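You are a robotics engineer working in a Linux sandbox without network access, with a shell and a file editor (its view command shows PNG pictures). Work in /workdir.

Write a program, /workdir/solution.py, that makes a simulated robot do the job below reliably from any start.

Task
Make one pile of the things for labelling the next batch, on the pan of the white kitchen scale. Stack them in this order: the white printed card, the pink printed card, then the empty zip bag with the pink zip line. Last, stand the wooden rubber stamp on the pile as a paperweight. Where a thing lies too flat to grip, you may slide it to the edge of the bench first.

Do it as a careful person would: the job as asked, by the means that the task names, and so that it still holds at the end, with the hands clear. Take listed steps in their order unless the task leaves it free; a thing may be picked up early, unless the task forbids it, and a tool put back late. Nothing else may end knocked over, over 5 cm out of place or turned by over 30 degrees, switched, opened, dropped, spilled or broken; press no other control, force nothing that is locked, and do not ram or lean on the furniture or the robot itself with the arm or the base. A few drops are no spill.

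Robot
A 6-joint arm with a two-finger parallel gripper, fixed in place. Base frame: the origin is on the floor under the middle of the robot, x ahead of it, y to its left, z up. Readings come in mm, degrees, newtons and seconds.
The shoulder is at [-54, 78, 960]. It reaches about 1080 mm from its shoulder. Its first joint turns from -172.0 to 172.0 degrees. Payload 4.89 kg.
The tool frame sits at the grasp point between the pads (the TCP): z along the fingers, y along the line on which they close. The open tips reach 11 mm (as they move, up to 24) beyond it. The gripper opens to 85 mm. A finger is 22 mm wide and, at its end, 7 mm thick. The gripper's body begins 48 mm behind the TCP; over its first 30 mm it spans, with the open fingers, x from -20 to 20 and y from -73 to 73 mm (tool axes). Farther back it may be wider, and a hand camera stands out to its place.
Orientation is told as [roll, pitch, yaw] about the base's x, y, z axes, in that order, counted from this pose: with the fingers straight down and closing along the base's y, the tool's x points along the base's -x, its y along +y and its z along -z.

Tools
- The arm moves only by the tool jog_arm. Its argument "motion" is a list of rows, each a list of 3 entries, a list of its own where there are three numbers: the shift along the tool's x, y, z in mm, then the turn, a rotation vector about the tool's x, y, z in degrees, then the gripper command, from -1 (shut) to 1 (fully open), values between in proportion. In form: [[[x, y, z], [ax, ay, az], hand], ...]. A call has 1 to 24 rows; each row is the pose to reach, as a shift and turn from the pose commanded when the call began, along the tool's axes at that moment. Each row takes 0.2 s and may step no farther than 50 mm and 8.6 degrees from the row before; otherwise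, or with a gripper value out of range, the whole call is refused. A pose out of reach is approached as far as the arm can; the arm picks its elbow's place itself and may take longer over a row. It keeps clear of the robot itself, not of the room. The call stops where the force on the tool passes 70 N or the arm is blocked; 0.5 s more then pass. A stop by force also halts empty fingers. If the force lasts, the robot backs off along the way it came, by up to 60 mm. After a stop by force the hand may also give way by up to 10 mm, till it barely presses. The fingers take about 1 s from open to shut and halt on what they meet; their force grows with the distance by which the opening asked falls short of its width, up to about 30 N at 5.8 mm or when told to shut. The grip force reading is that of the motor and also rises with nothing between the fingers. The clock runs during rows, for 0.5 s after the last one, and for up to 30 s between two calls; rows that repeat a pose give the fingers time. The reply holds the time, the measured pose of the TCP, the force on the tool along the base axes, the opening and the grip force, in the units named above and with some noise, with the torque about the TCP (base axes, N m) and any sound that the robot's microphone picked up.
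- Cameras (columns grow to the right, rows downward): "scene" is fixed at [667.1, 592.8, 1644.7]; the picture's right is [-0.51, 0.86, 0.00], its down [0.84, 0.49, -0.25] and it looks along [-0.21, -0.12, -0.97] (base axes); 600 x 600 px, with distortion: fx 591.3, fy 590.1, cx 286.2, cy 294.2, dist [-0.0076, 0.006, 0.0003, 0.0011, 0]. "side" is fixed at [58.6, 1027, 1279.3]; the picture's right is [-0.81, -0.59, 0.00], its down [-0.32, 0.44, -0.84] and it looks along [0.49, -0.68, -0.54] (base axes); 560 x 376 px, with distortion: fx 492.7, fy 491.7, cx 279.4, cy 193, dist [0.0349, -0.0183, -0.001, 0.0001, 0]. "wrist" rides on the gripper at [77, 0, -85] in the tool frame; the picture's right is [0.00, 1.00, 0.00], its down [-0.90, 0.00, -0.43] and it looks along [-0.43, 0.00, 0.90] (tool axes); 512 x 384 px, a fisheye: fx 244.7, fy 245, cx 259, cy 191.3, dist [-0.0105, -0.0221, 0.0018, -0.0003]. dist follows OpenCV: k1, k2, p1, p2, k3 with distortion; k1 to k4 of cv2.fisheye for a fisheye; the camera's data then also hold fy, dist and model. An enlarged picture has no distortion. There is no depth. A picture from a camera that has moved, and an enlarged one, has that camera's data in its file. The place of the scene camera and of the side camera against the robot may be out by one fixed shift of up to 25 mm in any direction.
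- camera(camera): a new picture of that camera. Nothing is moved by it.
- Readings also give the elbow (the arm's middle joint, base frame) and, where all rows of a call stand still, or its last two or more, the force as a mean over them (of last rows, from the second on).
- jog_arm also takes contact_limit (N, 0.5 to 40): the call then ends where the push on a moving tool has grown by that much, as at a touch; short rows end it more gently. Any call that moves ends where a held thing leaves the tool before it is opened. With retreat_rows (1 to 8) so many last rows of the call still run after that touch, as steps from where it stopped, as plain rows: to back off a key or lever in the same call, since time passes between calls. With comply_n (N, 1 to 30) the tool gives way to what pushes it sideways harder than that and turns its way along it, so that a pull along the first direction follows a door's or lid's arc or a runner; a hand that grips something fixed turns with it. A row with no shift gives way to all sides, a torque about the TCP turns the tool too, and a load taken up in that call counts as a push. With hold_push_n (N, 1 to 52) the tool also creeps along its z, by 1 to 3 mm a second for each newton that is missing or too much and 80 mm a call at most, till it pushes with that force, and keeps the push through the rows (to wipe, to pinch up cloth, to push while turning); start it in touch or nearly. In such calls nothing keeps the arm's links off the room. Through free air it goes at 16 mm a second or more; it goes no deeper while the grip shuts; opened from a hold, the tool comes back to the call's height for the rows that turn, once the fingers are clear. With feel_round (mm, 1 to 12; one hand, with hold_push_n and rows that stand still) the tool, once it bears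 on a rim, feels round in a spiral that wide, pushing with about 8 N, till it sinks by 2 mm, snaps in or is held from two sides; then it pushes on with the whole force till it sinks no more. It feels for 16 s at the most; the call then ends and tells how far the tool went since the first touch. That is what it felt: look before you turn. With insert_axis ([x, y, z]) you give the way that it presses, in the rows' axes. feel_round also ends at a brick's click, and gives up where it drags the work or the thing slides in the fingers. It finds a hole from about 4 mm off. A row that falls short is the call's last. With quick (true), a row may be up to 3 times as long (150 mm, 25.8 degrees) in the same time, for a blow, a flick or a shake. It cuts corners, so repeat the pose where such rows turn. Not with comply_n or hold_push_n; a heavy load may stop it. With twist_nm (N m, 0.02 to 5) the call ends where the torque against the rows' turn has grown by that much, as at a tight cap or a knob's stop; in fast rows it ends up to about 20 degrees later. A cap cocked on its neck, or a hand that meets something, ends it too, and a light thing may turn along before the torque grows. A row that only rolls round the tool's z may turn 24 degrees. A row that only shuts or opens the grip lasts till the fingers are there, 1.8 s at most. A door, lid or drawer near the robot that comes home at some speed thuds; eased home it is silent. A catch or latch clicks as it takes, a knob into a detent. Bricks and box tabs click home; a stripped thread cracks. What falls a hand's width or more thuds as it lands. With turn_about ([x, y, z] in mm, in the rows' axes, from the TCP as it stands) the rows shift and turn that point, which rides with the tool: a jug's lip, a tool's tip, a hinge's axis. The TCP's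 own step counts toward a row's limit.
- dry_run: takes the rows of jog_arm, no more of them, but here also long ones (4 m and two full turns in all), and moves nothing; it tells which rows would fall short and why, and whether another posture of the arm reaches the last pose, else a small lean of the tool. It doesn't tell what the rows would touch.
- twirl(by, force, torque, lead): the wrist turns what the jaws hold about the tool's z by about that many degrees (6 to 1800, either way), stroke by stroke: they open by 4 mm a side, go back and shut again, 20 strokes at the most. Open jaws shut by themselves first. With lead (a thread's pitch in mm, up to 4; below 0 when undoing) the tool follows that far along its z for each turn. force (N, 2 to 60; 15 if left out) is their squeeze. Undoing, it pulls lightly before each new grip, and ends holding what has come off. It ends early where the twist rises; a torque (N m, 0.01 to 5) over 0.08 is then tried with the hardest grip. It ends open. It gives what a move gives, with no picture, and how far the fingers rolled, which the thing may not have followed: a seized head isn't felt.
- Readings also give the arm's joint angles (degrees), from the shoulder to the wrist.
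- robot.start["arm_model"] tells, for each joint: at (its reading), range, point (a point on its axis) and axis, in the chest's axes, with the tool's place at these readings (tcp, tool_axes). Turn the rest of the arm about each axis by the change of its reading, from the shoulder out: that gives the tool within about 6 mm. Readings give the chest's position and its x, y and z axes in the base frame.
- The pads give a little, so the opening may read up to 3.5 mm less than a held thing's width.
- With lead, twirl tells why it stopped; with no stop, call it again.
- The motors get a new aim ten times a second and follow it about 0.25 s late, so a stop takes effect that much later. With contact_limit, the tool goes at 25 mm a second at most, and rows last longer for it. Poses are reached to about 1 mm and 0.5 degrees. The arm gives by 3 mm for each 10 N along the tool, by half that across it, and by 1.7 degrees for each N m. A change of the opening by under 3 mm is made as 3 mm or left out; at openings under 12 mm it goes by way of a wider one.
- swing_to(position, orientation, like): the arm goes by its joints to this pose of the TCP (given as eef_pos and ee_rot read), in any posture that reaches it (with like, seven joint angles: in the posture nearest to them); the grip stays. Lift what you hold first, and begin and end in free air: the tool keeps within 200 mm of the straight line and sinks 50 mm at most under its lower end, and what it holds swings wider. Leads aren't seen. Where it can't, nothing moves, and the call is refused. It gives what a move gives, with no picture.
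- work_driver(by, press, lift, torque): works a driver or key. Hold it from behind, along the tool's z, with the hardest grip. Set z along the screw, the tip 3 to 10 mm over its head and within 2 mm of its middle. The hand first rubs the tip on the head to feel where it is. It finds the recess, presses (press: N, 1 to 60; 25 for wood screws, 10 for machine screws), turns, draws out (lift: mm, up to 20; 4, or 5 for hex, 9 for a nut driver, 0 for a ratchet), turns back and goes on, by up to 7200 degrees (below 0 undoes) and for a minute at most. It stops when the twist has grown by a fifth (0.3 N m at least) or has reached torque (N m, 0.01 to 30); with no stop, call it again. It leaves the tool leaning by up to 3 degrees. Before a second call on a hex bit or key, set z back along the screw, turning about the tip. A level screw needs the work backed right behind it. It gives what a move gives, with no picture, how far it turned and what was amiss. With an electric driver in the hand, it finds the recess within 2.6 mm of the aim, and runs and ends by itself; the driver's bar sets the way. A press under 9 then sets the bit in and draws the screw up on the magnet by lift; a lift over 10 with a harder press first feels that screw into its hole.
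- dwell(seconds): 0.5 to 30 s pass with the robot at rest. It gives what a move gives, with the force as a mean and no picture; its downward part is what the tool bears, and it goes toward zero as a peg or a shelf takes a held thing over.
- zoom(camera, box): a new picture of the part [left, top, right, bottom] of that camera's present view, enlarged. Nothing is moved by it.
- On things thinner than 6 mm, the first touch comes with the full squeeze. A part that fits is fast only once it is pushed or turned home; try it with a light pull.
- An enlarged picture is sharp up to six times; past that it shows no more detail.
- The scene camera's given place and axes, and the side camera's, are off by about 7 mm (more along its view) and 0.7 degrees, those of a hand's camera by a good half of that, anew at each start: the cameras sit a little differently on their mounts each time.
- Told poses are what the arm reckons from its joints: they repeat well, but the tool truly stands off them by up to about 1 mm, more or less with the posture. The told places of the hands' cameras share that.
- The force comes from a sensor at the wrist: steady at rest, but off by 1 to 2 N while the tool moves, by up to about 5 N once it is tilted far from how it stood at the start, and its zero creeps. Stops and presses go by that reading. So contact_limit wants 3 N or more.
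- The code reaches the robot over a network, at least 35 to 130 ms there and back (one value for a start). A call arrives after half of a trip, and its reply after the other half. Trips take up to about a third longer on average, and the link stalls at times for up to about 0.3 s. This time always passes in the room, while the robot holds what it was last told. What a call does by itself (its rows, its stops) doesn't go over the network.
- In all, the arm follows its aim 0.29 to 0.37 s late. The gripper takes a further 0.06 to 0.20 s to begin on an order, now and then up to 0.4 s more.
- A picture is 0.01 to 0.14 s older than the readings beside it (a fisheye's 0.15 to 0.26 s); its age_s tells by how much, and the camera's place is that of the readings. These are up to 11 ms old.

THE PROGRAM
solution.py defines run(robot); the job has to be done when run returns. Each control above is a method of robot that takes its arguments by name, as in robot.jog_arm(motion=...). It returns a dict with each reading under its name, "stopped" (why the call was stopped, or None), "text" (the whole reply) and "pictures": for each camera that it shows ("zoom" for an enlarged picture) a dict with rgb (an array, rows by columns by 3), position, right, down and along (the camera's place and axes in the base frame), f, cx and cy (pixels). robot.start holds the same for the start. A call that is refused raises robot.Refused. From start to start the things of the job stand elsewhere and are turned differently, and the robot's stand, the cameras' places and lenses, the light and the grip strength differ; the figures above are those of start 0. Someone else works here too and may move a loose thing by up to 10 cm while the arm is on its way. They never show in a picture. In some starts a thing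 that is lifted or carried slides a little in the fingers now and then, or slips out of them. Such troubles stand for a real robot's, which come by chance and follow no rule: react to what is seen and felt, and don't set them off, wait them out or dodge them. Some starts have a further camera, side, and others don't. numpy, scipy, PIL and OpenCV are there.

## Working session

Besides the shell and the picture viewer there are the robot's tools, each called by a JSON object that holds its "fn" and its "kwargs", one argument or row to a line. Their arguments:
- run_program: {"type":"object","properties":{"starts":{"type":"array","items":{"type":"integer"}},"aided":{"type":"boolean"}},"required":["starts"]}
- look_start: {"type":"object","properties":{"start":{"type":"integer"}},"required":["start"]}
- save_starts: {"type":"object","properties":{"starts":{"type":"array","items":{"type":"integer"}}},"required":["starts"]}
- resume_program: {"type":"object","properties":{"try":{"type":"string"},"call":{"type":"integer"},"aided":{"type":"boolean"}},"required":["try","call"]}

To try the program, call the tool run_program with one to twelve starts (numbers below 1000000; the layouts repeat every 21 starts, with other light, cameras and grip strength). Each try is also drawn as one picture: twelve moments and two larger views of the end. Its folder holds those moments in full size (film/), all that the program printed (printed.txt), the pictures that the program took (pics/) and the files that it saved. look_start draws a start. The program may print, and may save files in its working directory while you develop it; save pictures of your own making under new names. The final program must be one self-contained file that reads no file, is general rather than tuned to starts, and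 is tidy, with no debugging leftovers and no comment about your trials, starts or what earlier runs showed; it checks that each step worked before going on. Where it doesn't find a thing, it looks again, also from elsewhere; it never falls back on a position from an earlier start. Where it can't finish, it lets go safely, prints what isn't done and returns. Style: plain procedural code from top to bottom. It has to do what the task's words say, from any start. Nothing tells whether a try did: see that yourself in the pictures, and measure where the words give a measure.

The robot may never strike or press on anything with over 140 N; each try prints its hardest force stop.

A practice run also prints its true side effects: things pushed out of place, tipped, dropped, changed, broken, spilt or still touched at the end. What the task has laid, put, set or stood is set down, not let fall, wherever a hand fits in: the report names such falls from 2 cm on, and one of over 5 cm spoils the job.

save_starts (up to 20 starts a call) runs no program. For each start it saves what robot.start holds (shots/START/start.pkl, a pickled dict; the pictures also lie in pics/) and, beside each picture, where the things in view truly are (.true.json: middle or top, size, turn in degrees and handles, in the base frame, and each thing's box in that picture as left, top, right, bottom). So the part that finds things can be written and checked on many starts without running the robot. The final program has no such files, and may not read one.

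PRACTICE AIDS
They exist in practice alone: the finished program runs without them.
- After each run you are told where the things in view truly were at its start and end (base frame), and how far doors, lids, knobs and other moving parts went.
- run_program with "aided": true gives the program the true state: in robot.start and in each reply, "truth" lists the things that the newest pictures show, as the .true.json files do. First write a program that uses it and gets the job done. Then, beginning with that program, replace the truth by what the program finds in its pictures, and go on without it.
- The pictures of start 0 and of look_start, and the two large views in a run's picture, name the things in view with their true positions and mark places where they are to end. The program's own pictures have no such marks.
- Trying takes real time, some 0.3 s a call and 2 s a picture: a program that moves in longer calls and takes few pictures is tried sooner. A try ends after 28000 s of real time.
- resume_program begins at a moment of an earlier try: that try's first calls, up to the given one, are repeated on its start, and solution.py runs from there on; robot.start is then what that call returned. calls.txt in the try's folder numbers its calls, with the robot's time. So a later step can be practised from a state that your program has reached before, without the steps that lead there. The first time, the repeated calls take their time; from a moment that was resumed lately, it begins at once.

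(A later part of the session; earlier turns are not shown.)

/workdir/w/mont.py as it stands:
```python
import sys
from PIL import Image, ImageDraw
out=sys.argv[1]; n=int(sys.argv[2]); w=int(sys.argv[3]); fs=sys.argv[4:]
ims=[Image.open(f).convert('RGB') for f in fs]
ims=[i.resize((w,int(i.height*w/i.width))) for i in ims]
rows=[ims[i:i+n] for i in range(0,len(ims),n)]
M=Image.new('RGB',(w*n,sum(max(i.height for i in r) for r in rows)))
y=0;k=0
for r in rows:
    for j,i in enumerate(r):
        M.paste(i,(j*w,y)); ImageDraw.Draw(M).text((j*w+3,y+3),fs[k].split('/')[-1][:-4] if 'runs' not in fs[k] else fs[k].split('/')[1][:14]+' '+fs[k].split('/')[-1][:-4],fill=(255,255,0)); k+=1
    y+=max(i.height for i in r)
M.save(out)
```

{"fn": "run_program", "kwargs": {
  "starts": [1,2,3,4,5,6,7,8,9,10,11,12],
  "aided": true
}}

```text
start 1: the program ran to its end; ended at 17 s after 17 calls; force stops 0; side effects: none; picture: runs/010_start1/film.png
truly, at the start (base frame, mm): spare white card middle [540.0, 560.0, 722.0], its own corners [[479.0, 518.0, 720.0], [606.0, 527.0, 720.0], [601.0, 602.0, 720.0], [474.0, 593.0, 720.0]], 100% lying open; kitchen scale pan top [823.0, 395.0, 738.0], turned -90.0 degrees; batch card middle [540.0, 460.0, 722.0], its own corners [[477.0, 422.0, 720.0], [603.0, 422.0, 720.0], [603.0, 498.0, 720.0], [477.0, 498.0, 720.0]], 100% lying open; large zip bag middle [558.0, 680.0, 721.0], its own corners [[624.0, 640.0, 721.0], [621.0, 725.0, 721.0], [496.0, 720.0, 720.0], [499.0, 635.0, 720.0]], 100% lying open; rubber stamp middle [513.0, 246.0, 759.0], turned 26.0 degrees; kitchen scale tare button middle [719.0, 340.0, 739.0], slid to -0.0 (shut 0.0, open 2.0)
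truly, at the end (base frame, mm): spare white card middle [540.0, 560.0, 722.0], its own corners [[479.0, 518.0, 720.0], [606.0, 527.0, 720.0], [601.0, 602.0, 720.0], [474.0, 593.0, 720.0]], 100% lying open; kitchen scale pan top [823.0, 395.0, 738.0], turned -90.0 degrees; batch card middle [540.0, 460.0, 722.0], its own corners [[477.0, 422.0, 720.0], [603.0, 422.0, 720.0], [603.0, 498.0, 720.0], [477.0, 498.0, 720.0]], 100% lying open; large zip bag middle [558.0, 680.0, 721.0], its own corners [[624.0, 640.0, 721.0], [621.0, 725.0, 721.0], [496.0, 720.0, 720.0], [499.0, 635.0, 720.0]], 100% lying open; rubber stamp middle [513.0, 246.0, 759.0], turned 26.0 degrees; mixed cracker bag middle [732.0, 88.0, 908.0], turned -110.0 degrees; mixed cracker bag middle [724.0, 81.0, 851.0], turned -123.0 degrees; mixed cracker bag middle [713.0, 21.0, 886.0], turned -76.0 degrees; mixed cracker bag middle [774.0, 87.0, 914.0], turned -171.0 degrees; kitchen scale tare button middle [719.0, 340.0, 739.0], slid to -0.0 (shut 0.0, open 2.0); mixed cracker bag middle [742.0, 57.0, 860.0], turned -78.0 degrees; mixed cracker bag middle [800.0, 132.0, 887.0], turned -167.0 degrees; mixed cracker bag middle [779.0, 124.0, 827.0], turned -142.0 degrees; mixed cracker bag middle [770.0, 29.0, 908.0], turned -90.0 degrees; mixed cracker bag middle [747.0, 103.0, 770.0], turned -136.0 degrees; mixed cracker bag middle [765.0, 41.0, 840.0], turned 178.0 degrees
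truly, parts that move: kitchen scale tare button slides from 0 (shut) to 2 (open) mm: -0 at the start, -0 to -0 on the way, -0 at the end; sealer timer dial turns from -120 (shut) to 120 (open) degrees: -85.7 at the start, -85.7 to -85.7 on the way, -85.7 at the end; sealer arm turns from -22 (shut) to 0 (open) degrees: -22 at the start, -22 to -22 on the way, -22 at the end

start 2: the program ran to its end; ended at 19 s after 17 calls; force stops 0; side effects: none; picture: runs/010_start2/film.png
truly, at the start (base frame, mm): spare white card middle [490.0, 560.0, 722.0], its own corners [[429.0, 518.0, 720.0], [556.0, 527.0, 720.0], [551.0, 602.0, 720.0], [424.0, 593.0, 720.0]], 100% lying open; kitchen scale pan top [773.0, 395.0, 738.0], turned -90.0 degrees; batch card middle [490.0, 460.0, 722.0], its own corners [[427.0, 422.0, 720.0], [553.0, 422.0, 720.0], [553.0, 498.0, 720.0], [427.0, 498.0, 720.0]], 100% lying open; large zip bag middle [508.0, 680.0, 721.0], its own corners [[574.0, 640.0, 721.0], [571.0, 725.0, 721.0], [446.0, 720.0, 720.0], [449.0, 635.0, 720.0]], 100% lying open; rubber stamp middle [583.0, 294.0, 759.0], turned 79.0 degrees; mixed cracker bag middle [682.0, 88.0, 908.0], turned -110.0 degrees; mixed cracker bag middle [724.0, 87.0, 914.0], turned -171.0 degrees; mixed cracker bag middle [674.0, 81.0, 851.0], turned -123.0 degrees; mixed cracker bag middle [663.0, 21.0, 886.0], turned -76.0 degrees; mixed cracker bag middle [750.0, 132.0, 887.0], turned -167.0 degrees; mixed cracker bag middle [692.0, 57.0, 860.0], turned -78.0 degrees; mixed cracker bag middle [720.0, 29.0, 908.0], turned -90.0 degrees; mixed cracker bag middle [729.0, 34.0, 889.0], turned 152.0 degrees; mixed cracker bag middle [729.0, 124.0, 827.0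], turned -142.0 degrees; mixed cracker bag middle [722.0, -3.0, 918.0], turned 154.0 degrees; mixed cracker bag middle [786.0, 91.0, 891.0], turned 18.0 degrees
truly, at the end (base frame, mm): spare white card middle [490.0, 560.0, 722.0], its own corners [[429.0, 518.0, 720.0], [556.0, 527.0, 720.0], [551.0, 602.0, 720.0], [424.0, 593.0, 720.0]], 100% lying open; kitchen scale pan top [773.0, 395.0, 738.0], turned -90.0 degrees; batch card middle [490.0, 460.0, 722.0], its own corners [[427.0, 422.0, 720.0], [553.0, 422.0, 720.0], [553.0, 498.0, 720.0], [427.0, 498.0, 720.0]], 100% lying open; large zip bag middle [508.0, 680.0, 721.0], its own corners [[574.0, 640.0, 721.0], [571.0, 725.0, 721.0], [446.0, 720.0, 720.0], [449.0, 635.0, 720.0]], 100% lying open; rubber stamp middle [583.0, 294.0, 759.0], turned 79.0 degrees; mixed cracker bag middle [682.0, 88.0, 908.0], turned -110.0 degrees; kitchen scale tare button middle [669.0, 340.0, 739.0], slid to -0.0 (shut 0.0, open 2.0); mixed cracker bag middle [750.0, 132.0, 887.0], turned -167.0 degrees; mixed cracker bag middle [724.0, 87.0, 914.0], turned -171.0 degrees; mixed cracker bag middle [674.0, 81.0, 851.0], turned -123.0 degrees; mixed cracker bag middle [729.0, 124.0, 827.0], turned -142.0 degrees; mixed cracker bag middle [692.0, 57.0, 860.0], turned -78.0 degrees; mixed cracker bag middle [663.0, 21.0, 886.0], turned -76.0 degrees; mixed cracker bag middle [697.0, 103.0, 770.0], turned -136.0 degrees; mixed cracker bag middle [720.0, 29.0, 908.0], turned -90.0 degrees; mixed cracker bag middle [786.0, 91.0, 891.0], turned 18.0 degrees
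truly, parts that move: kitchen scale tare button slides from 0 (shut) to 2 (open) mm: -0 at the start, -0 to -0 on the way, -0 at the end; sealer timer dial turns from -120 (shut) to 120 (open) degrees: -85.7 at the start, -85.7 to -85.7 on the way, -85.7 at the end; sealer arm turns from -22 (shut) to 0 (open) degrees: -22 at the start, -22 to -22 on the way, -22 at the end

start 3: the program ran to its end; ended at 16 s after 17 calls; force stops 0; side effects: none; picture: runs/010_start3/film.png
truly, at the start (base frame, mm): spare white card middle [490.0, 610.0, 722.0], its own corners [[429.0, 568.0, 720.0], [556.0, 577.0, 720.0], [551.0, 652.0, 720.0], [424.0, 643.0, 720.0]], 100% lying open; kitchen scale pan top [773.0, 445.0, 738.0], turned -90.0 degrees; batch card middle [490.0, 510.0, 722.0], its own corners [[427.0, 472.0, 720.0], [553.0, 472.0, 720.0], [553.0, 548.0, 720.0], [427.0, 548.0, 720.0]], 100% lying open; large zip bag middle [508.0, 730.0, 721.0], its own corners [[574.0, 690.0, 721.0], [571.0, 775.0, 721.0], [446.0, 770.0, 720.0], [449.0, 685.0, 720.0]], 100% lying open; rubber stamp middle [471.0, 101.0, 759.0], turned 129.0 degrees; kitchen scale tare button middle [669.0, 390.0, 739.0], slid to -0.0 (shut 0.0, open 2.0); spoon middle [755.0, 570.0, 729.0], turned 178.0 degrees; kitchen scale middle [755.0, 445.0, 729.0], turned -90.0 degrees
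truly, at the end (base frame, mm): spare white card middle [490.0, 610.0, 722.0], its own corners [[429.0, 568.0, 720.0], [556.0, 577.0, 720.0], [551.0, 652.0, 720.0], [424.0, 643.0, 720.0]], 100% lying open; kitchen scale pan top [773.0, 445.0, 738.0], turned -90.0 degrees; batch card middle [490.0, 510.0, 722.0], its own corners [[427.0, 472.0, 720.0], [553.0, 472.0, 720.0], [553.0, 548.0, 720.0], [427.0, 548.0, 720.0]], 100% lying open; large zip bag middle [508.0, 730.0, 721.0], its own corners [[574.0, 690.0, 721.0], [571.0, 775.0, 721.0], [446.0, 770.0, 720.0], [449.0, 685.0, 720.0]], 100% lying open; rubber stamp middle [471.0, 101.0, 759.0], turned 129.0 degrees; mixed cracker bag middle [663.0, 71.0, 886.0], turned -76.0 degrees; mixed cracker bag middle [682.0, 138.0, 908.0], turned -110.0 degrees; mixed cracker bag middle [674.0, 131.0, 851.0], turned -123.0 degrees; mixed cracker bag middle [692.0, 107.0, 860.0], turned -78.0 degrees; mixed cracker bag middle [720.0, 79.0, 908.0], turned -90.0 degrees; mixed cracker bag middle [674.0, 58.0, 821.0], turned -83.0 degrees; mixed cracker bag middle [722.0, 47.0, 918.0], turned 154.0 degrees; mixed cracker bag middle [724.0, 137.0, 914.0], turned -171.0 degrees; mixed cracker bag middle [715.0, 91.0, 840.0], turned 178.0 degrees; mixed cracker bag middle [729.0, 84.0, 889.0], turned 152.0 degrees; mixed cracker bag middle [709.0, 10.0, 873.0], turned -40.0 degrees
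truly, parts that move: kitchen scale tare button slides from 0 (shut) to 2 (open) mm: -0 at the start, -0 to -0 on the way, -0 at the end; sealer timer dial turns from -120 (shut) to 120 (open) degrees: -85.7 at the start, -85.7 to -85.7 on the way, -85.7 at the end; sealer arm turns from -22 (shut) to 0 (open) degrees: -22 at the start, -22 to -22 on the way, -22 at the end

start 4: the program ran to its end; ended at 17 s after 17 calls; force stops 0; side effects: none; picture: runs/010_start4/film.png
truly, at the start (base frame, mm): spare white card middle [440.0, 610.0, 722.0], its own corners [[379.0, 568.0, 720.0], [506.0, 577.0, 720.0], [501.0, 652.0, 720.0], [374.0, 643.0, 720.0]], 100% lying open; kitchen scale pan top [723.0, 445.0, 738.0], turned -90.0 degrees; batch card middle [440.0, 510.0, 722.0], its own corners [[377.0, 472.0, 720.0], [503.0, 472.0, 720.0], [503.0, 548.0, 720.0], [377.0, 548.0, 720.0]], 100% lying open; large zip bag middle [458.0, 730.0, 721.0], its own corners [[524.0, 690.0, 721.0], [521.0, 775.0, 721.0], [396.0, 770.0, 720.0], [399.0, 685.0, 720.0]], 100% lying open; rubber stamp middle [407.0, 330.0, 759.0], turned 118.0 degrees; mixed cracker bag middle [632.0, 138.0, 908.0], turned -110.0 degrees; mixed cracker bag middle [624.0, 131.0, 851.0], turned -123.0 degrees; mixed cracker bag middle [613.0, 71.0, 886.0], turned -76.0 degrees; mixed cracker bag middle [674.0, 137.0, 914.0], turned -171.0 degrees; mixed cracker bag middle [642.0, 107.0, 860.0], turned -78.0 degrees; mixed cracker bag middle [670.0, 79.0, 908.0], turned -90.0 degrees; mixed cracker bag middle [700.0, 182.0, 887.0], turned -167.0 degrees; mixed cracker bag middle [679.0, 84.0, 889.0], turned 152.0 degrees; mixed cracker bag middle [679.0, 174.0, 827.0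], turned -142.0 degrees; mixed cracker bag middle [672.0, 47.0, 918.0], turned 154.0 degrees; mixed cracker bag middle [647.0, 153.0, 770.0], turned -136.0 degrees
truly, at the end (base frame, mm): spare white card middle [440.0, 610.0, 722.0], its own corners [[379.0, 568.0, 720.0], [506.0, 577.0, 720.0], [501.0, 652.0, 720.0], [374.0, 643.0, 720.0]], 100% lying open; kitchen scale pan top [723.0, 445.0, 738.0], turned -90.0 degrees; batch card middle [440.0, 510.0, 722.0], its own corners [[377.0, 472.0, 720.0], [503.0, 472.0, 720.0], [503.0, 548.0, 720.0], [377.0, 548.0, 720.0]], 100% lying open; large zip bag middle [458.0, 730.0, 721.0], its own corners [[524.0, 690.0, 721.0], [521.0, 775.0, 721.0], [396.0, 770.0, 720.0], [399.0, 685.0, 720.0]], 100% lying open; rubber stamp middle [407.0, 330.0, 759.0], turned 118.0 degrees; mixed cracker bag middle [632.0, 138.0, 908.0], turned -110.0 degrees; kitchen scale tare button middle [619.0, 390.0, 739.0], slid to -0.0 (shut 0.0, open 2.0); mixed cracker bag middle [624.0, 131.0, 851.0], turned -123.0 degrees; mixed cracker bag middle [674.0, 137.0, 914.0], turned -171.0 degrees; mixed cracker bag middle [700.0, 182.0, 887.0], turned -167.0 degrees; mixed cracker bag middle [613.0, 71.0, 886.0], turned -76.0 degrees; mixed cracker bag middle [642.0, 107.0, 860.0], turned -78.0 degrees; mixed cracker bag middle [679.0, 174.0, 827.0], turned -142.0 degrees; mixed cracker bag middle [647.0, 153.0, 770.0], turned -136.0 degrees; mixed cracker bag middle [670.0, 79.0, 908.0], turned -90.0 degrees; mixed cracker bag middle [621.0, 98.0, 770.0], turned -97.0 degrees
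truly, parts that move: kitchen scale tare button slides from 0 (shut) to 2 (open) mm: -0 at the start, -0 to -0 on the way, -0 at the end; sealer timer dial turns from -120 (shut) to 120 (open) degrees: -85.7 at the start, -85.7 to -85.7 on the way, -85.7 at the end; sealer arm turns from -22 (shut) to 0 (open) degrees: -22 at the start, -22 to -22 on the way, -22 at the end

start 5: the program ran to its end; ended at 17 s after 17 calls; force stops 0; side effects: none; picture: runs/010_start5/film.png
truly, at the start (base frame, mm): spare white card middle [490.0, 560.0, 722.0], its own corners [[429.0, 518.0, 720.0], [556.0, 527.0, 720.0], [551.0, 602.0, 720.0], [424.0, 593.0, 720.0]], 100% lying open; kitchen scale pan top [773.0, 395.0, 738.0], turned -90.0 degrees; batch card middle [490.0, 460.0, 722.0], its own corners [[427.0, 422.0, 720.0], [553.0, 422.0, 720.0], [553.0, 498.0, 720.0], [427.0, 498.0, 720.0]], 100% lying open; large zip bag middle [508.0, 680.0, 721.0], its own corners [[574.0, 640.0, 721.0], [571.0, 725.0, 721.0], [446.0, 720.0, 720.0], [449.0, 635.0, 720.0]], 100% lying open; rubber stamp middle [495.0, 220.0, 759.0], turned -40.0 degrees
truly, at the end (base frame, mm): spare white card middle [490.0, 560.0, 722.0], its own corners [[429.0, 518.0, 720.0], [556.0, 527.0, 720.0], [551.0, 602.0, 720.0], [424.0, 593.0, 720.0]], 100% lying open; kitchen scale pan top [773.0, 395.0, 738.0], turned -90.0 degrees; batch card middle [490.0, 460.0, 722.0], its own corners [[427.0, 422.0, 720.0], [553.0, 422.0, 720.0], [553.0, 498.0, 720.0], [427.0, 498.0, 720.0]], 100% lying open; large zip bag middle [508.0, 680.0, 721.0], its own corners [[574.0, 640.0, 721.0], [571.0, 725.0, 721.0], [446.0, 720.0, 720.0], [449.0, 635.0, 720.0]], 100%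 lying open; rubber stamp middle [495.0, 220.0, 759.0], turned -40.0 degrees; mixed cracker bag middle [682.0, 88.0, 908.0], turned -110.0 degrees; mixed cracker bag middle [674.0, 81.0, 851.0], turned -123.0 degrees; mixed cracker bag middle [724.0, 87.0, 914.0], turned -171.0 degrees; mixed cracker bag middle [663.0, 21.0, 886.0], turned -76.0 degrees; mixed cracker bag middle [692.0, 57.0, 860.0], turned -78.0 degrees; mixed cracker bag middle [750.0, 132.0, 887.0], turned -167.0 degrees; mixed cracker bag middle [729.0, 124.0, 827.0], turned -142.0 degrees; mixed cracker bag middle [720.0, 29.0, 908.0], turned -90.0 degrees; kitchen scale tare button middle [669.0, 340.0, 739.0], slid to -0.0 (shut 0.0, open 2.0); mixed cracker bag middle [715.0, 41.0, 840.0], turned 178.0 degrees; mixed cracker bag middle [697.0, 103.0, 770.0], turned -136.0 degrees
truly, parts that move: kitchen scale tare button slides from 0 (shut) to 2 (open) mm: -0 at the start, -0 to -0 on the way, -0 at the end; sealer timer dial turns from -120 (shut) to 120 (open) degrees: -85.7 at the start, -85.7 to -85.7 on the way, -85.7 at the end; sealer arm turns from -22 (shut) to 0 (open) degrees: -22 at the start, -22 to -22 on the way, -22 at the end

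start 6: the program ran to its end; ended at 17 s after 17 calls; force stops 0; side effects: none; picture: runs/010_start6/film.png
truly, at the start (base frame, mm): spare white card middle [440.0, 610.0, 722.0], its own corners [[379.0, 568.0, 720.0], [506.0, 577.0, 720.0], [501.0, 652.0, 720.0], [374.0, 643.0, 720.0]], 100% lying open; kitchen scale pan top [723.0, 445.0, 738.0], turned -90.0 degrees; batch card middle [440.0, 510.0, 722.0], its own corners [[377.0, 472.0, 720.0], [503.0, 472.0, 720.0], [503.0, 548.0, 720.0], [377.0, 548.0, 720.0]], 100% lying open; large zip bag middle [458.0, 730.0, 721.0], its own corners [[524.0, 690.0, 721.0], [521.0, 775.0, 721.0], [396.0, 770.0, 720.0], [399.0, 685.0, 720.0]], 100% lying open; rubber stamp middle [384.0, 262.0, 759.0], turned -38.0 degrees; kitchen scale tare button middle [619.0, 390.0, 739.0], slid to -0.0 (shut 0.0, open 2.0); spoon middle [705.0, 570.0, 729.0], turned 178.0 degrees; kitchen scale middle [705.0, 445.0, 729.0], turned -90.0 degrees; mixed cracker bag middle [632.0, 138.0, 908.0], turned -110.0 degrees; mixed cracker bag middle [700.0, 182.0, 887.0], turned -167.0 degrees; mixed cracker bag middle [624.0, 131.0, 851.0], turned -123.0 degrees; mixed cracker bag middle [674.0, 137.0, 914.0], turned -171.0 degrees; sealer timer dial middle [623.0, 795.0, 743.0], turned to -85.7 degrees (shut -120.0, open 120.0)
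truly, at the end (base frame, mm): spare white card middle [440.0, 610.0, 722.0], its own corners [[379.0, 568.0, 720.0], [506.0, 577.0, 720.0], [501.0, 652.0, 720.0], [374.0, 643.0, 720.0]], 100% lying open; kitchen scale pan top [723.0, 445.0, 738.0], turned -90.0 degrees; batch card middle [440.0, 510.0, 722.0], its own corners [[377.0, 472.0, 720.0], [503.0, 472.0, 720.0], [503.0, 548.0, 720.0], [377.0, 548.0, 720.0]], 100% lying open; large zip bag middle [458.0, 730.0, 721.0], its own corners [[524.0, 690.0, 721.0], [521.0, 775.0, 721.0], [396.0, 770.0, 720.0], [399.0, 685.0, 720.0]], 100% lying open; rubber stamp middle [384.0, 262.0, 759.0], turned -38.0 degrees; mixed cracker bag middle [632.0, 138.0, 908.0], turned -110.0 degrees; mixed cracker bag middle [624.0, 131.0, 851.0], turned -123.0 degrees; mixed cracker bag middle [613.0, 71.0, 886.0], turned -76.0 degrees; mixed cracker bag middle [642.0, 107.0, 860.0], turned -78.0 degrees; mixed cracker bag middle [674.0, 137.0, 914.0], turned -171.0 degrees; mixed cracker bag middle [700.0, 182.0, 887.0], turned -167.0 degrees; mixed cracker bag middle [670.0, 79.0, 908.0], turned -90.0 degrees; mixed cracker bag middle [679.0, 174.0, 827.0], turned -142.0 degrees; kitchen scale tare button middle [619.0, 390.0, 739.0], slid to -0.0 (shut 0.0, open 2.0); mixed cracker bag middle [647.0, 153.0, 770.0], turned -136.0 degrees; mixed cracker bag middle [621.0, 98.0, 770.0], turned -97.0 degrees
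truly, parts that move: kitchen scale tare button slides from 0 (shut) to 2 (open) mm: -0 at the start, -0 to -0 on the way, -0 at the end; sealer timer dial turns from -120 (shut) to 120 (open) degrees: -85.7 at the start, -85.7 to -85.7 on the way, -85.7 at the end; sealer arm turns from -22 (shut) to 0 (open) degrees: -22 at the start, -22 to -22 on the way, -22 at the end

start 7: the program ran to its end; ended at 16 s after 17 calls; force stops 0; side effects: none; picture: runs/010_start7/film.png
truly, at the start (base frame, mm): spare white card middle [540.0, 560.0, 722.0], its own corners [[479.0, 518.0, 720.0], [606.0, 527.0, 720.0], [601.0, 602.0, 720.0], [474.0, 593.0, 720.0]], 100% lying open; kitchen scale pan top [823.0, 395.0, 738.0], turned -90.0 degrees; batch card middle [540.0, 460.0, 722.0], its own corners [[477.0, 422.0, 720.0], [603.0, 422.0, 720.0], [603.0, 498.0, 720.0], [477.0, 498.0, 720.0]], 100% lying open; large zip bag middle [558.0, 680.0, 721.0], its own corners [[624.0, 640.0, 721.0], [621.0, 725.0, 721.0], [496.0, 720.0, 720.0], [499.0, 635.0, 720.0]], 100% lying open; rubber stamp middle [668.0, 264.0, 759.0], turned -131.0 degrees
truly, at the end (base frame, mm): spare white card middle [540.0, 560.0, 722.0], its own corners [[479.0, 518.0, 720.0], [606.0, 527.0, 720.0], [601.0, 602.0, 720.0], [474.0, 593.0, 720.0]], 100% lying open; kitchen scale pan top [823.0, 395.0, 738.0], turned -90.0 degrees; batch card middle [540.0, 460.0, 722.0], its own corners [[477.0, 422.0, 720.0], [603.0, 422.0, 720.0], [603.0, 498.0, 720.0], [477.0, 498.0, 720.0]], 100% lying open; large zip bag middle [558.0, 680.0, 721.0], its own corners [[624.0, 640.0, 721.0], [621.0, 725.0, 721.0], [496.0, 720.0, 720.0], [499.0, 635.0, 720.0]], 100%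 lying open; rubber stamp middle [668.0, 264.0, 759.0], turned -131.0 degrees; mixed cracker bag middle [732.0, 88.0, 908.0], turned -110.0 degrees; mixed cracker bag middle [800.0, 132.0, 887.0], turned -167.0 degrees; mixed cracker bag middle [774.0, 87.0, 914.0], turned -171.0 degrees; mixed cracker bag middle [724.0, 81.0, 851.0], turned -123.0 degrees; mixed cracker bag middle [779.0, 124.0, 827.0], turned -142.0 degrees; kitchen scale tare button middle [719.0, 340.0, 739.0], slid to -0.0 (shut 0.0, open 2.0); mixed cracker bag middle [742.0, 57.0, 860.0], turned -78.0 degrees; mixed cracker bag middle [713.0, 21.0, 886.0], turned -76.0 degrees; mixed cracker bag middle [770.0, 29.0, 908.0], turned -90.0 degrees; mixed cracker bag middle [836.0, 91.0, 891.0], turned 18.0 degrees; mixed cracker bag middle [779.0, 34.0, 889.0], turned 152.0 degrees
truly, parts that move: kitchen scale tare button slides from 0 (shut) to 2 (open) mm: -0 at the start, -0 to -0 on the way, -0 at the end; sealer timer dial turns from -120 (shut) to 120 (open) degrees: -85.7 at the start, -85.7 to -85.7 on the way, -85.7 at the end; sealer arm turns from -22 (shut) to 0 (open) degrees: -22 at the start, -22 to -22 on the way, -22 at the end

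start 8: the program ran to its end; ended at 19 s after 17 calls; force stops 0; side effects: none; picture: runs/010_start8/film.png
truly, at the start (base frame, mm): spare white card middle [440.0, 560.0, 722.0], its own corners [[379.0, 518.0, 720.0], [506.0, 527.0, 720.0], [501.0, 602.0, 720.0], [374.0, 593.0, 720.0]], 100% lying open; kitchen scale pan top [723.0, 395.0, 738.0], turned -90.0 degrees; batch card middle [440.0, 460.0, 722.0], its own corners [[377.0, 422.0, 720.0], [503.0, 422.0, 720.0], [503.0, 498.0, 720.0], [377.0, 498.0, 720.0]], 100% lying open; large zip bag middle [458.0, 680.0, 721.0], its own corners [[524.0, 640.0, 721.0], [521.0, 725.0, 721.0], [396.0, 720.0, 720.0], [399.0, 635.0, 720.0]], 100% lying open; rubber stamp middle [490.0, 212.0, 759.0], turned 175.0 degrees; mixed cracker bag middle [659.0, -40.0, 873.0], turned -40.0 degrees; mixed cracker bag middle [613.0, 21.0, 886.0], turned -76.0 degrees; mixed cracker bag middle [672.0, -3.0, 918.0], turned 154.0 degrees; mixed cracker bag middle [723.0, -51.0, 900.0], turned 60.0 degrees; mixed cracker bag middle [670.0, 29.0, 908.0], turned -90.0 degrees; mixed cracker bag middle [624.0, 8.0, 821.0], turned -83.0 degrees; mixed cracker bag middle [674.0, -44.0, 823.0], turned -24.0 degrees; mixed cracker bag middle [642.0, 57.0, 860.0], turned -78.0 degrees; mixed cracker bag middle [679.0, 34.0, 889.0], turned 152.0 degrees; mixed cracker bag middle [721.0, 8.0, 907.0], turned 4.0 degrees; mixed cracker bag middle [743.0, -58.0, 860.0], turned -162.0 degrees
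truly, at the end (base frame, mm): spare white card middle [440.0, 560.0, 722.0], its own corners [[379.0, 518.0, 720.0], [506.0, 527.0, 720.0], [501.0, 602.0, 720.0], [374.0, 593.0, 720.0]], 100% lying open; kitchen scale pan top [723.0, 395.0, 738.0], turned -90.0 degrees; batch card middle [440.0, 460.0, 722.0], its own corners [[377.0, 422.0, 720.0], [503.0, 422.0, 720.0], [503.0, 498.0, 720.0], [377.0, 498.0, 720.0]], 100% lying open; large zip bag middle [458.0, 680.0, 721.0], its own corners [[524.0, 640.0, 721.0], [521.0, 725.0, 721.0], [396.0, 720.0, 720.0], [399.0, 635.0, 720.0]], 100% lying open; rubber stamp middle [490.0, 212.0, 759.0], turned 175.0 degrees; mixed cracker bag middle [632.0, 88.0, 908.0], turned -110.0 degrees; mixed cracker bag middle [624.0, 81.0, 851.0], turned -123.0 degrees; mixed cracker bag middle [674.0, 87.0, 914.0], turned -171.0 degrees; mixed cracker bag middle [613.0, 21.0, 886.0], turned -76.0 degrees; mixed cracker bag middle [700.0, 132.0, 887.0], turned -167.0 degrees; mixed cracker bag middle [642.0, 57.0, 860.0], turned -78.0 degrees; mixed cracker bag middle [679.0, 124.0, 827.0], turned -142.0 degrees; mixed cracker bag middle [670.0, 29.0, 908.0], turned -90.0 degrees; mixed cracker bag middle [679.0, 34.0, 889.0], turned 152.0 degrees; mixed cracker bag middle [647.0, 103.0, 770.0], turned -136.0 degrees; mixed cracker bag middle [673.0, 47.0, 818.0], turned -142.0 degrees
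truly, parts that move: kitchen scale tare button slides from 0 (shut) to 2 (open) mm: -0 at the start, -0 to -0 on the way, -0 at the end; sealer timer dial turns from -120 (shut) to 120 (open) degrees: -85.7 at the start, -85.7 to -85.7 on the way, -85.7 at the end; sealer arm turns from -22 (shut) to 0 (open) degrees: -22 at the start, -22 to -22 on the way, -22 at the end

start 9: the program ran to its end; ended at 21 s after 17 calls; force stops 0; side effects: none; picture: runs/010_start9/film.png
truly, at the start (base frame, mm): spare white card middle [540.0, 560.0, 722.0], its own corners [[479.0, 518.0, 720.0], [606.0, 527.0, 720.0], [601.0, 602.0, 720.0], [474.0, 593.0, 720.0]], 100% lying open; kitchen scale pan top [823.0, 395.0, 738.0], turned -90.0 degrees; batch card middle [540.0, 460.0, 722.0], its own corners [[477.0, 422.0, 720.0], [603.0, 422.0, 720.0], [603.0, 498.0, 720.0], [477.0, 498.0, 720.0]], 100% lying open; large zip bag middle [558.0, 680.0, 721.0], its own corners [[624.0, 640.0, 721.0], [621.0, 725.0, 721.0], [496.0, 720.0, 720.0], [499.0, 635.0, 720.0]], 100% lying open; rubber stamp middle [568.0, 196.0, 759.0], turned 21.0 degrees; kitchen scale tare button middle [719.0, 340.0, 739.0], slid to -0.0 (shut 0.0, open 2.0); mixed cracker bag middle [732.0, 88.0, 908.0], turned -110.0 degrees; mixed cracker bag middle [724.0, 81.0, 851.0], turned -123.0 degrees; mixed cracker bag middle [800.0, 132.0, 887.0], turned -167.0 degrees; mixed cracker bag middle [774.0, 87.0, 914.0], turned -171.0 degrees; mixed cracker bag middle [779.0, 124.0, 827.0], turned -142.0 degrees; mixed cracker bag middle [742.0, 57.0, 860.0], turned -78.0 degrees; mixed cracker bag middle [713.0, 21.0, 886.0], turned -76.0 degrees; kitchen scale middle [805.0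, 395.0, 729.0], turned -90.0 degrees; mixed cracker bag middle [747.0, 103.0, 770.0], turned -136.0 degrees; mixed cracker bag middle [770.0, 29.0, 908.0], turned -90.0 degrees
truly, at the end (base frame, mm): spare white card middle [540.0, 560.0, 722.0], its own corners [[479.0, 518.0, 720.0], [606.0, 527.0, 720.0], [601.0, 602.0, 720.0], [474.0, 593.0, 720.0]], 100% lying open; kitchen scale pan top [823.0, 395.0, 738.0], turned -90.0 degrees; batch card middle [540.0, 460.0, 722.0], its own corners [[477.0, 422.0, 720.0], [603.0, 422.0, 720.0], [603.0, 498.0, 720.0], [477.0, 498.0, 720.0]], 100% lying open; large zip bag middle [558.0, 680.0, 721.0], its own corners [[624.0, 640.0, 721.0], [621.0, 725.0, 721.0], [496.0, 720.0, 720.0], [499.0, 635.0, 720.0]], 100% lying open; rubber stamp middle [568.0, 196.0, 759.0], turned 21.0 degrees; mixed cracker bag middle [732.0, 88.0, 908.0], turned -110.0 degrees; mixed cracker bag middle [724.0, 81.0, 851.0], turned -123.0 degrees; mixed cracker bag middle [713.0, 21.0, 886.0], turned -76.0 degrees; mixed cracker bag middle [774.0, 87.0, 914.0], turned -171.0 degrees; mixed cracker bag middle [742.0, 57.0, 860.0], turned -78.0 degrees; mixed cracker bag middle [800.0, 132.0, 887.0], turned -167.0 degrees; mixed cracker bag middle [770.0, 29.0, 908.0], turned -90.0 degrees; mixed cracker bag middle [779.0, 124.0, 827.0], turned -142.0 degrees; mixed cracker bag middle [765.0, 41.0, 840.0], turned 178.0 degrees; mixed cracker bag middle [779.0, 34.0, 889.0], turned 152.0 degrees; mixed cracker bag middle [747.0, 103.0, 770.0], turned -136.0 degrees
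truly, parts that move: kitchen scale tare button slides from 0 (shut) to 2 (open) mm: -0 at the start, -0 to -0 on the way, -0 at the end; sealer timer dial turns from -120 (shut) to 120 (open) degrees: -85.7 at the start, -85.7 to -85.7 on the way, -85.7 at the end; sealer arm turns from -22 (shut) to 0 (open) degrees: -22 at the start, -22 to -22 on the way, -22 at the end

start 10: the program ran to its end; ended at 18 s after 17 calls; force stops 0; side effects: none; picture: runs/010_start10/film.png
truly, at the start (base frame, mm): spare white card middle [490.0, 610.0, 722.0], its own corners [[429.0, 568.0, 720.0], [556.0, 577.0, 720.0], [551.0, 652.0, 720.0], [424.0, 643.0, 720.0]], 100% lying open; kitchen scale pan top [773.0, 445.0, 738.0], turned -90.0 degrees; batch card middle [490.0, 510.0, 722.0], its own corners [[427.0, 472.0, 720.0], [553.0, 472.0, 720.0], [553.0, 548.0, 720.0], [427.0, 548.0, 720.0]], 100% lying open; large zip bag middle [508.0, 730.0, 721.0], its own corners [[574.0, 690.0, 721.0], [571.0, 775.0, 721.0], [446.0, 770.0, 720.0], [449.0, 685.0, 720.0]], 100% lying open; rubber stamp middle [566.0, 133.0, 759.0], turned -55.0 degrees
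truly, at the end (base frame, mm): spare white card middle [490.0, 610.0, 722.0], its own corners [[429.0, 568.0, 720.0], [556.0, 577.0, 720.0], [551.0, 652.0, 720.0], [424.0, 643.0, 720.0]], 100% lying open; kitchen scale pan top [773.0, 445.0, 738.0], turned -90.0 degrees; batch card middle [490.0, 510.0, 722.0], its own corners [[427.0, 472.0, 720.0], [553.0, 472.0, 720.0], [553.0, 548.0, 720.0], [427.0, 548.0, 720.0]], 100% lying open; large zip bag middle [508.0, 730.0, 721.0], its own corners [[574.0, 690.0, 721.0], [571.0, 775.0, 721.0], [446.0, 770.0, 720.0], [449.0, 685.0, 720.0]], 100% lying open; rubber stamp middle [566.0, 133.0, 759.0], turned -55.0 degrees; mixed cracker bag middle [682.0, 138.0, 908.0], turned -110.0 degrees; mixed cracker bag middle [663.0, 71.0, 886.0], turned -76.0 degrees; mixed cracker bag middle [674.0, 131.0, 851.0], turned -123.0 degrees; mixed cracker bag middle [692.0, 107.0, 860.0], turned -78.0 degrees; mixed cracker bag middle [720.0, 79.0, 908.0], turned -90.0 degrees; mixed cracker bag middle [724.0, 137.0, 914.0], turned -171.0 degrees; mixed cracker bag middle [722.0, 47.0, 918.0], turned 154.0 degrees; mixed cracker bag middle [729.0, 84.0, 889.0], turned 152.0 degrees; mixed cracker bag middle [715.0, 91.0, 840.0], turned 178.0 degrees; mixed cracker bag middle [674.0, 58.0, 821.0], turned -83.0 degrees; mixed cracker bag middle [750.0, 182.0, 887.0], turned -167.0 degrees
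truly, parts that move: kitchen scale tare button slides from 0 (shut) to 2 (open) mm: -0 at the start, -0 to -0 on the way, -0 at the end; sealer timer dial turns from -120 (shut) to 120 (open) degrees: -85.7 at the start, -85.7 to -85.7 on the way, -85.7 at the end; sealer arm turns from -22 (shut) to 0 (open) degrees: -22 at the start, -22 to -22 on the way, -22 at the end

start 11: the program ran to its end; ended at 17 s after 17 calls; force stops 0; side effects: none; picture: runs/010_start11/film.png
truly, at the start (base frame, mm): spare white card middle [490.0, 660.0, 722.0], its own corners [[429.0, 618.0, 720.0], [556.0, 627.0, 720.0], [551.0, 702.0, 720.0], [424.0, 693.0, 720.0]], 100% lying open; kitchen scale pan top [773.0, 495.0, 738.0], turned -90.0 degrees; batch card middle [490.0, 560.0, 722.0], its own corners [[427.0, 522.0, 720.0], [553.0, 522.0, 720.0], [553.0, 598.0, 720.0], [427.0, 598.0, 720.0]], 100% lying open; large zip bag middle [508.0, 780.0, 721.0], its own corners [[574.0, 740.0, 721.0], [571.0, 825.0, 721.0], [446.0, 820.0, 720.0], [449.0, 735.0, 720.0]], 100% lying open; rubber stamp middle [497.0, 106.0, 759.0], turned 114.0 degrees; mixed cracker bag middle [682.0, 188.0, 908.0], turned -110.0 degrees; mixed cracker bag middle [674.0, 181.0, 851.0], turned -123.0 degrees; mixed cracker bag middle [663.0, 121.0, 886.0], turned -76.0 degrees; mixed cracker bag middle [692.0, 157.0, 860.0], turned -78.0 degrees; mixed cracker bag middle [724.0, 187.0, 914.0], turned -171.0 degrees; mixed cracker bag middle [750.0, 232.0, 887.0], turned -167.0 degrees; mixed cracker bag middle [729.0, 224.0, 827.0], turned -142.0 degrees; mixed cracker bag middle [720.0, 129.0, 908.0], turned -90.0 degrees; mixed cracker bag middle [697.0, 203.0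, 770.0], turned -136.0 degrees; mixed cracker bag middle [671.0, 148.0, 770.0], turned -97.0 degrees; mixed cracker bag middle [674.0, 108.0, 821.0], turned -83.0 degrees
truly, at the end (base frame, mm): spare white card middle [490.0, 660.0, 722.0], its own corners [[429.0, 618.0, 720.0], [556.0, 627.0, 720.0], [551.0, 702.0, 720.0], [424.0, 693.0, 720.0]], 100% lying open; kitchen scale pan top [773.0, 495.0, 738.0], turned -90.0 degrees; batch card middle [490.0, 560.0, 722.0], its own corners [[427.0, 522.0, 720.0], [553.0, 522.0, 720.0], [553.0, 598.0, 720.0], [427.0, 598.0, 720.0]], 100% lying open; large zip bag middle [508.0, 780.0, 721.0], its own corners [[574.0, 740.0, 721.0], [571.0, 825.0, 721.0], [446.0, 820.0, 720.0], [449.0, 735.0, 720.0]], 100% lying open; rubber stamp middle [497.0, 106.0, 759.0], turned 114.0 degrees; mixed cracker bag middle [663.0, 121.0, 886.0], turned -76.0 degrees; mixed cracker bag middle [682.0, 188.0, 908.0], turned -110.0 degrees; mixed cracker bag middle [674.0, 181.0, 851.0], turned -123.0 degrees; mixed cracker bag middle [692.0, 157.0, 860.0], turned -78.0 degrees; mixed cracker bag middle [720.0, 129.0, 908.0], turned -90.0 degrees; mixed cracker bag middle [674.0, 108.0, 821.0], turned -83.0 degrees; mixed cracker bag middle [722.0, 97.0, 918.0], turned 154.0 degrees; mixed cracker bag middle [709.0, 60.0, 873.0], turned -40.0 degrees; mixed cracker bag middle [729.0, 134.0, 889.0], turned 152.0 degrees; mixed cracker bag middle [724.0, 187.0, 914.0], turned -171.0 degrees; mixed cracker bag middle [671.0, 148.0, 770.0], turned -97.0 degrees
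truly, parts that move: kitchen scale tare button slides from 0 (shut) to 2 (open) mm: -0 at the start, -0 to -0 on the way, -0 at the end; sealer timer dial turns from -120 (shut) to 120 (open) degrees: -85.7 at the start, -85.7 to -85.7 on the way, -85.7 at the end; sealer arm turns from -22 (shut) to 0 (open) degrees: -22 at the start, -22 to -22 on the way, -22 at the end

start 12: the program ran to its end; ended at 20 s after 17 calls; force stops 0; side effects: none; picture: runs/010_start12/film.png
truly, at the start (base frame, mm): spare white card middle [490.0, 660.0, 722.0], its own corners [[429.0, 618.0, 720.0], [556.0, 627.0, 720.0], [551.0, 702.0, 720.0], [424.0, 693.0, 720.0]], 100% lying open; kitchen scale pan top [773.0, 495.0, 738.0], turned -90.0 degrees; batch card middle [490.0, 560.0, 722.0], its own corners [[427.0, 522.0, 720.0], [553.0, 522.0, 720.0], [553.0, 598.0, 720.0], [427.0, 598.0, 720.0]], 100% lying open; large zip bag middle [508.0, 780.0, 721.0], its own corners [[574.0, 740.0, 721.0], [571.0, 825.0, 721.0], [446.0, 820.0, 720.0], [449.0, 735.0, 720.0]], 100% lying open; rubber stamp middle [502.0, 173.0, 759.0], turned -80.0 degrees; mixed cracker bag middle [663.0, 121.0, 886.0], turned -76.0 degrees; mixed cracker bag middle [682.0, 188.0, 908.0], turned -110.0 degrees; mixed cracker bag middle [720.0, 129.0, 908.0], turned -90.0 degrees; mixed cracker bag middle [722.0, 97.0, 918.0], turned 154.0 degrees; mixed cracker bag middle [674.0, 181.0, 851.0], turned -123.0 degrees; mixed cracker bag middle [692.0, 157.0, 860.0], turned -78.0 degrees; mixed cracker bag middle [724.0, 187.0, 914.0], turned -171.0 degrees; mixed cracker bag middle [729.0, 134.0, 889.0], turned 152.0 degrees; mixed cracker bag middle [709.0, 60.0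, 873.0], turned -40.0 degrees; mixed cracker bag middle [674.0, 108.0, 821.0], turned -83.0 degrees; mixed cracker bag middle [771.0, 108.0, 907.0], turned 4.0 degrees
truly, at the end (base frame, mm): spare white card middle [490.0, 660.0, 722.0], its own corners [[429.0, 618.0, 720.0], [556.0, 627.0, 720.0], [551.0, 702.0, 720.0], [424.0, 693.0, 720.0]], 100% lying open; kitchen scale pan top [773.0, 495.0, 738.0], turned -90.0 degrees; batch card middle [490.0, 560.0, 722.0], its own corners [[427.0, 522.0, 720.0], [553.0, 522.0, 720.0], [553.0, 598.0, 720.0], [427.0, 598.0, 720.0]], 100% lying open; large zip bag middle [508.0, 780.0, 721.0], its own corners [[574.0, 740.0, 721.0], [571.0, 825.0, 721.0], [446.0, 820.0, 720.0], [449.0, 735.0, 720.0]], 100% lying open; rubber stamp middle [502.0, 173.0, 759.0], turned -80.0 degrees; mixed cracker bag middle [663.0, 121.0, 886.0], turned -76.0 degrees; mixed cracker bag middle [682.0, 188.0, 908.0], turned -110.0 degrees; mixed cracker bag middle [674.0, 181.0, 851.0], turned -123.0 degrees; mixed cracker bag middle [692.0, 157.0, 860.0], turned -78.0 degrees; mixed cracker bag middle [720.0, 129.0, 908.0], turned -90.0 degrees; mixed cracker bag middle [724.0, 187.0, 914.0], turned -171.0 degrees; mixed cracker bag middle [674.0, 108.0, 821.0], turned -83.0 degrees; mixed cracker bag middle [722.0, 97.0, 918.0], turned 154.0 degrees; mixed cracker bag middle [729.0, 134.0, 889.0], turned 152.0 degrees; mixed cracker bag middle [709.0, 60.0, 873.0], turned -40.0 degrees; mixed cracker bag middle [671.0, 148.0, 770.0], turned -97.0 degrees
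truly, parts that move: kitchen scale tare button slides from 0 (shut) to 2 (open) mm: -0 at the start, -0 to -0 on the way, -0 at the end; sealer timer dial turns from -120 (shut) to 120 (open) degrees: -85.7 at the start, -85.7 to -85.7 on the way, -85.7 at the end; sealer arm turns from -22 (shut) to 0 (open) degrees: -22 at the start, -22 to -22 on the way, -22 at the end
```

```bash
cd /workdir; ls runs/010_start1/pics/*.png | xargs -n1 basename | tr '\n' ' '; F=""; for s in 1 5 9 11; do P=runs/010_start$s/pics; F="$F $(ls $P/*.png | grep -v 000_ | sed -n '1,2p;4,6p;8p;10p')"; done; python3 w/mont.py w/m.png 7 280 $F
```

```text
000_scene.png 000_side.png 000_wrist.png 003_wrist.png 006_wrist.png 008_wrist.png 009_zoom.png 010_zoom.png 011_zoom.png 014_wrist.png 015_zoom.png 018_wrist.png 019_zoom.png 
```

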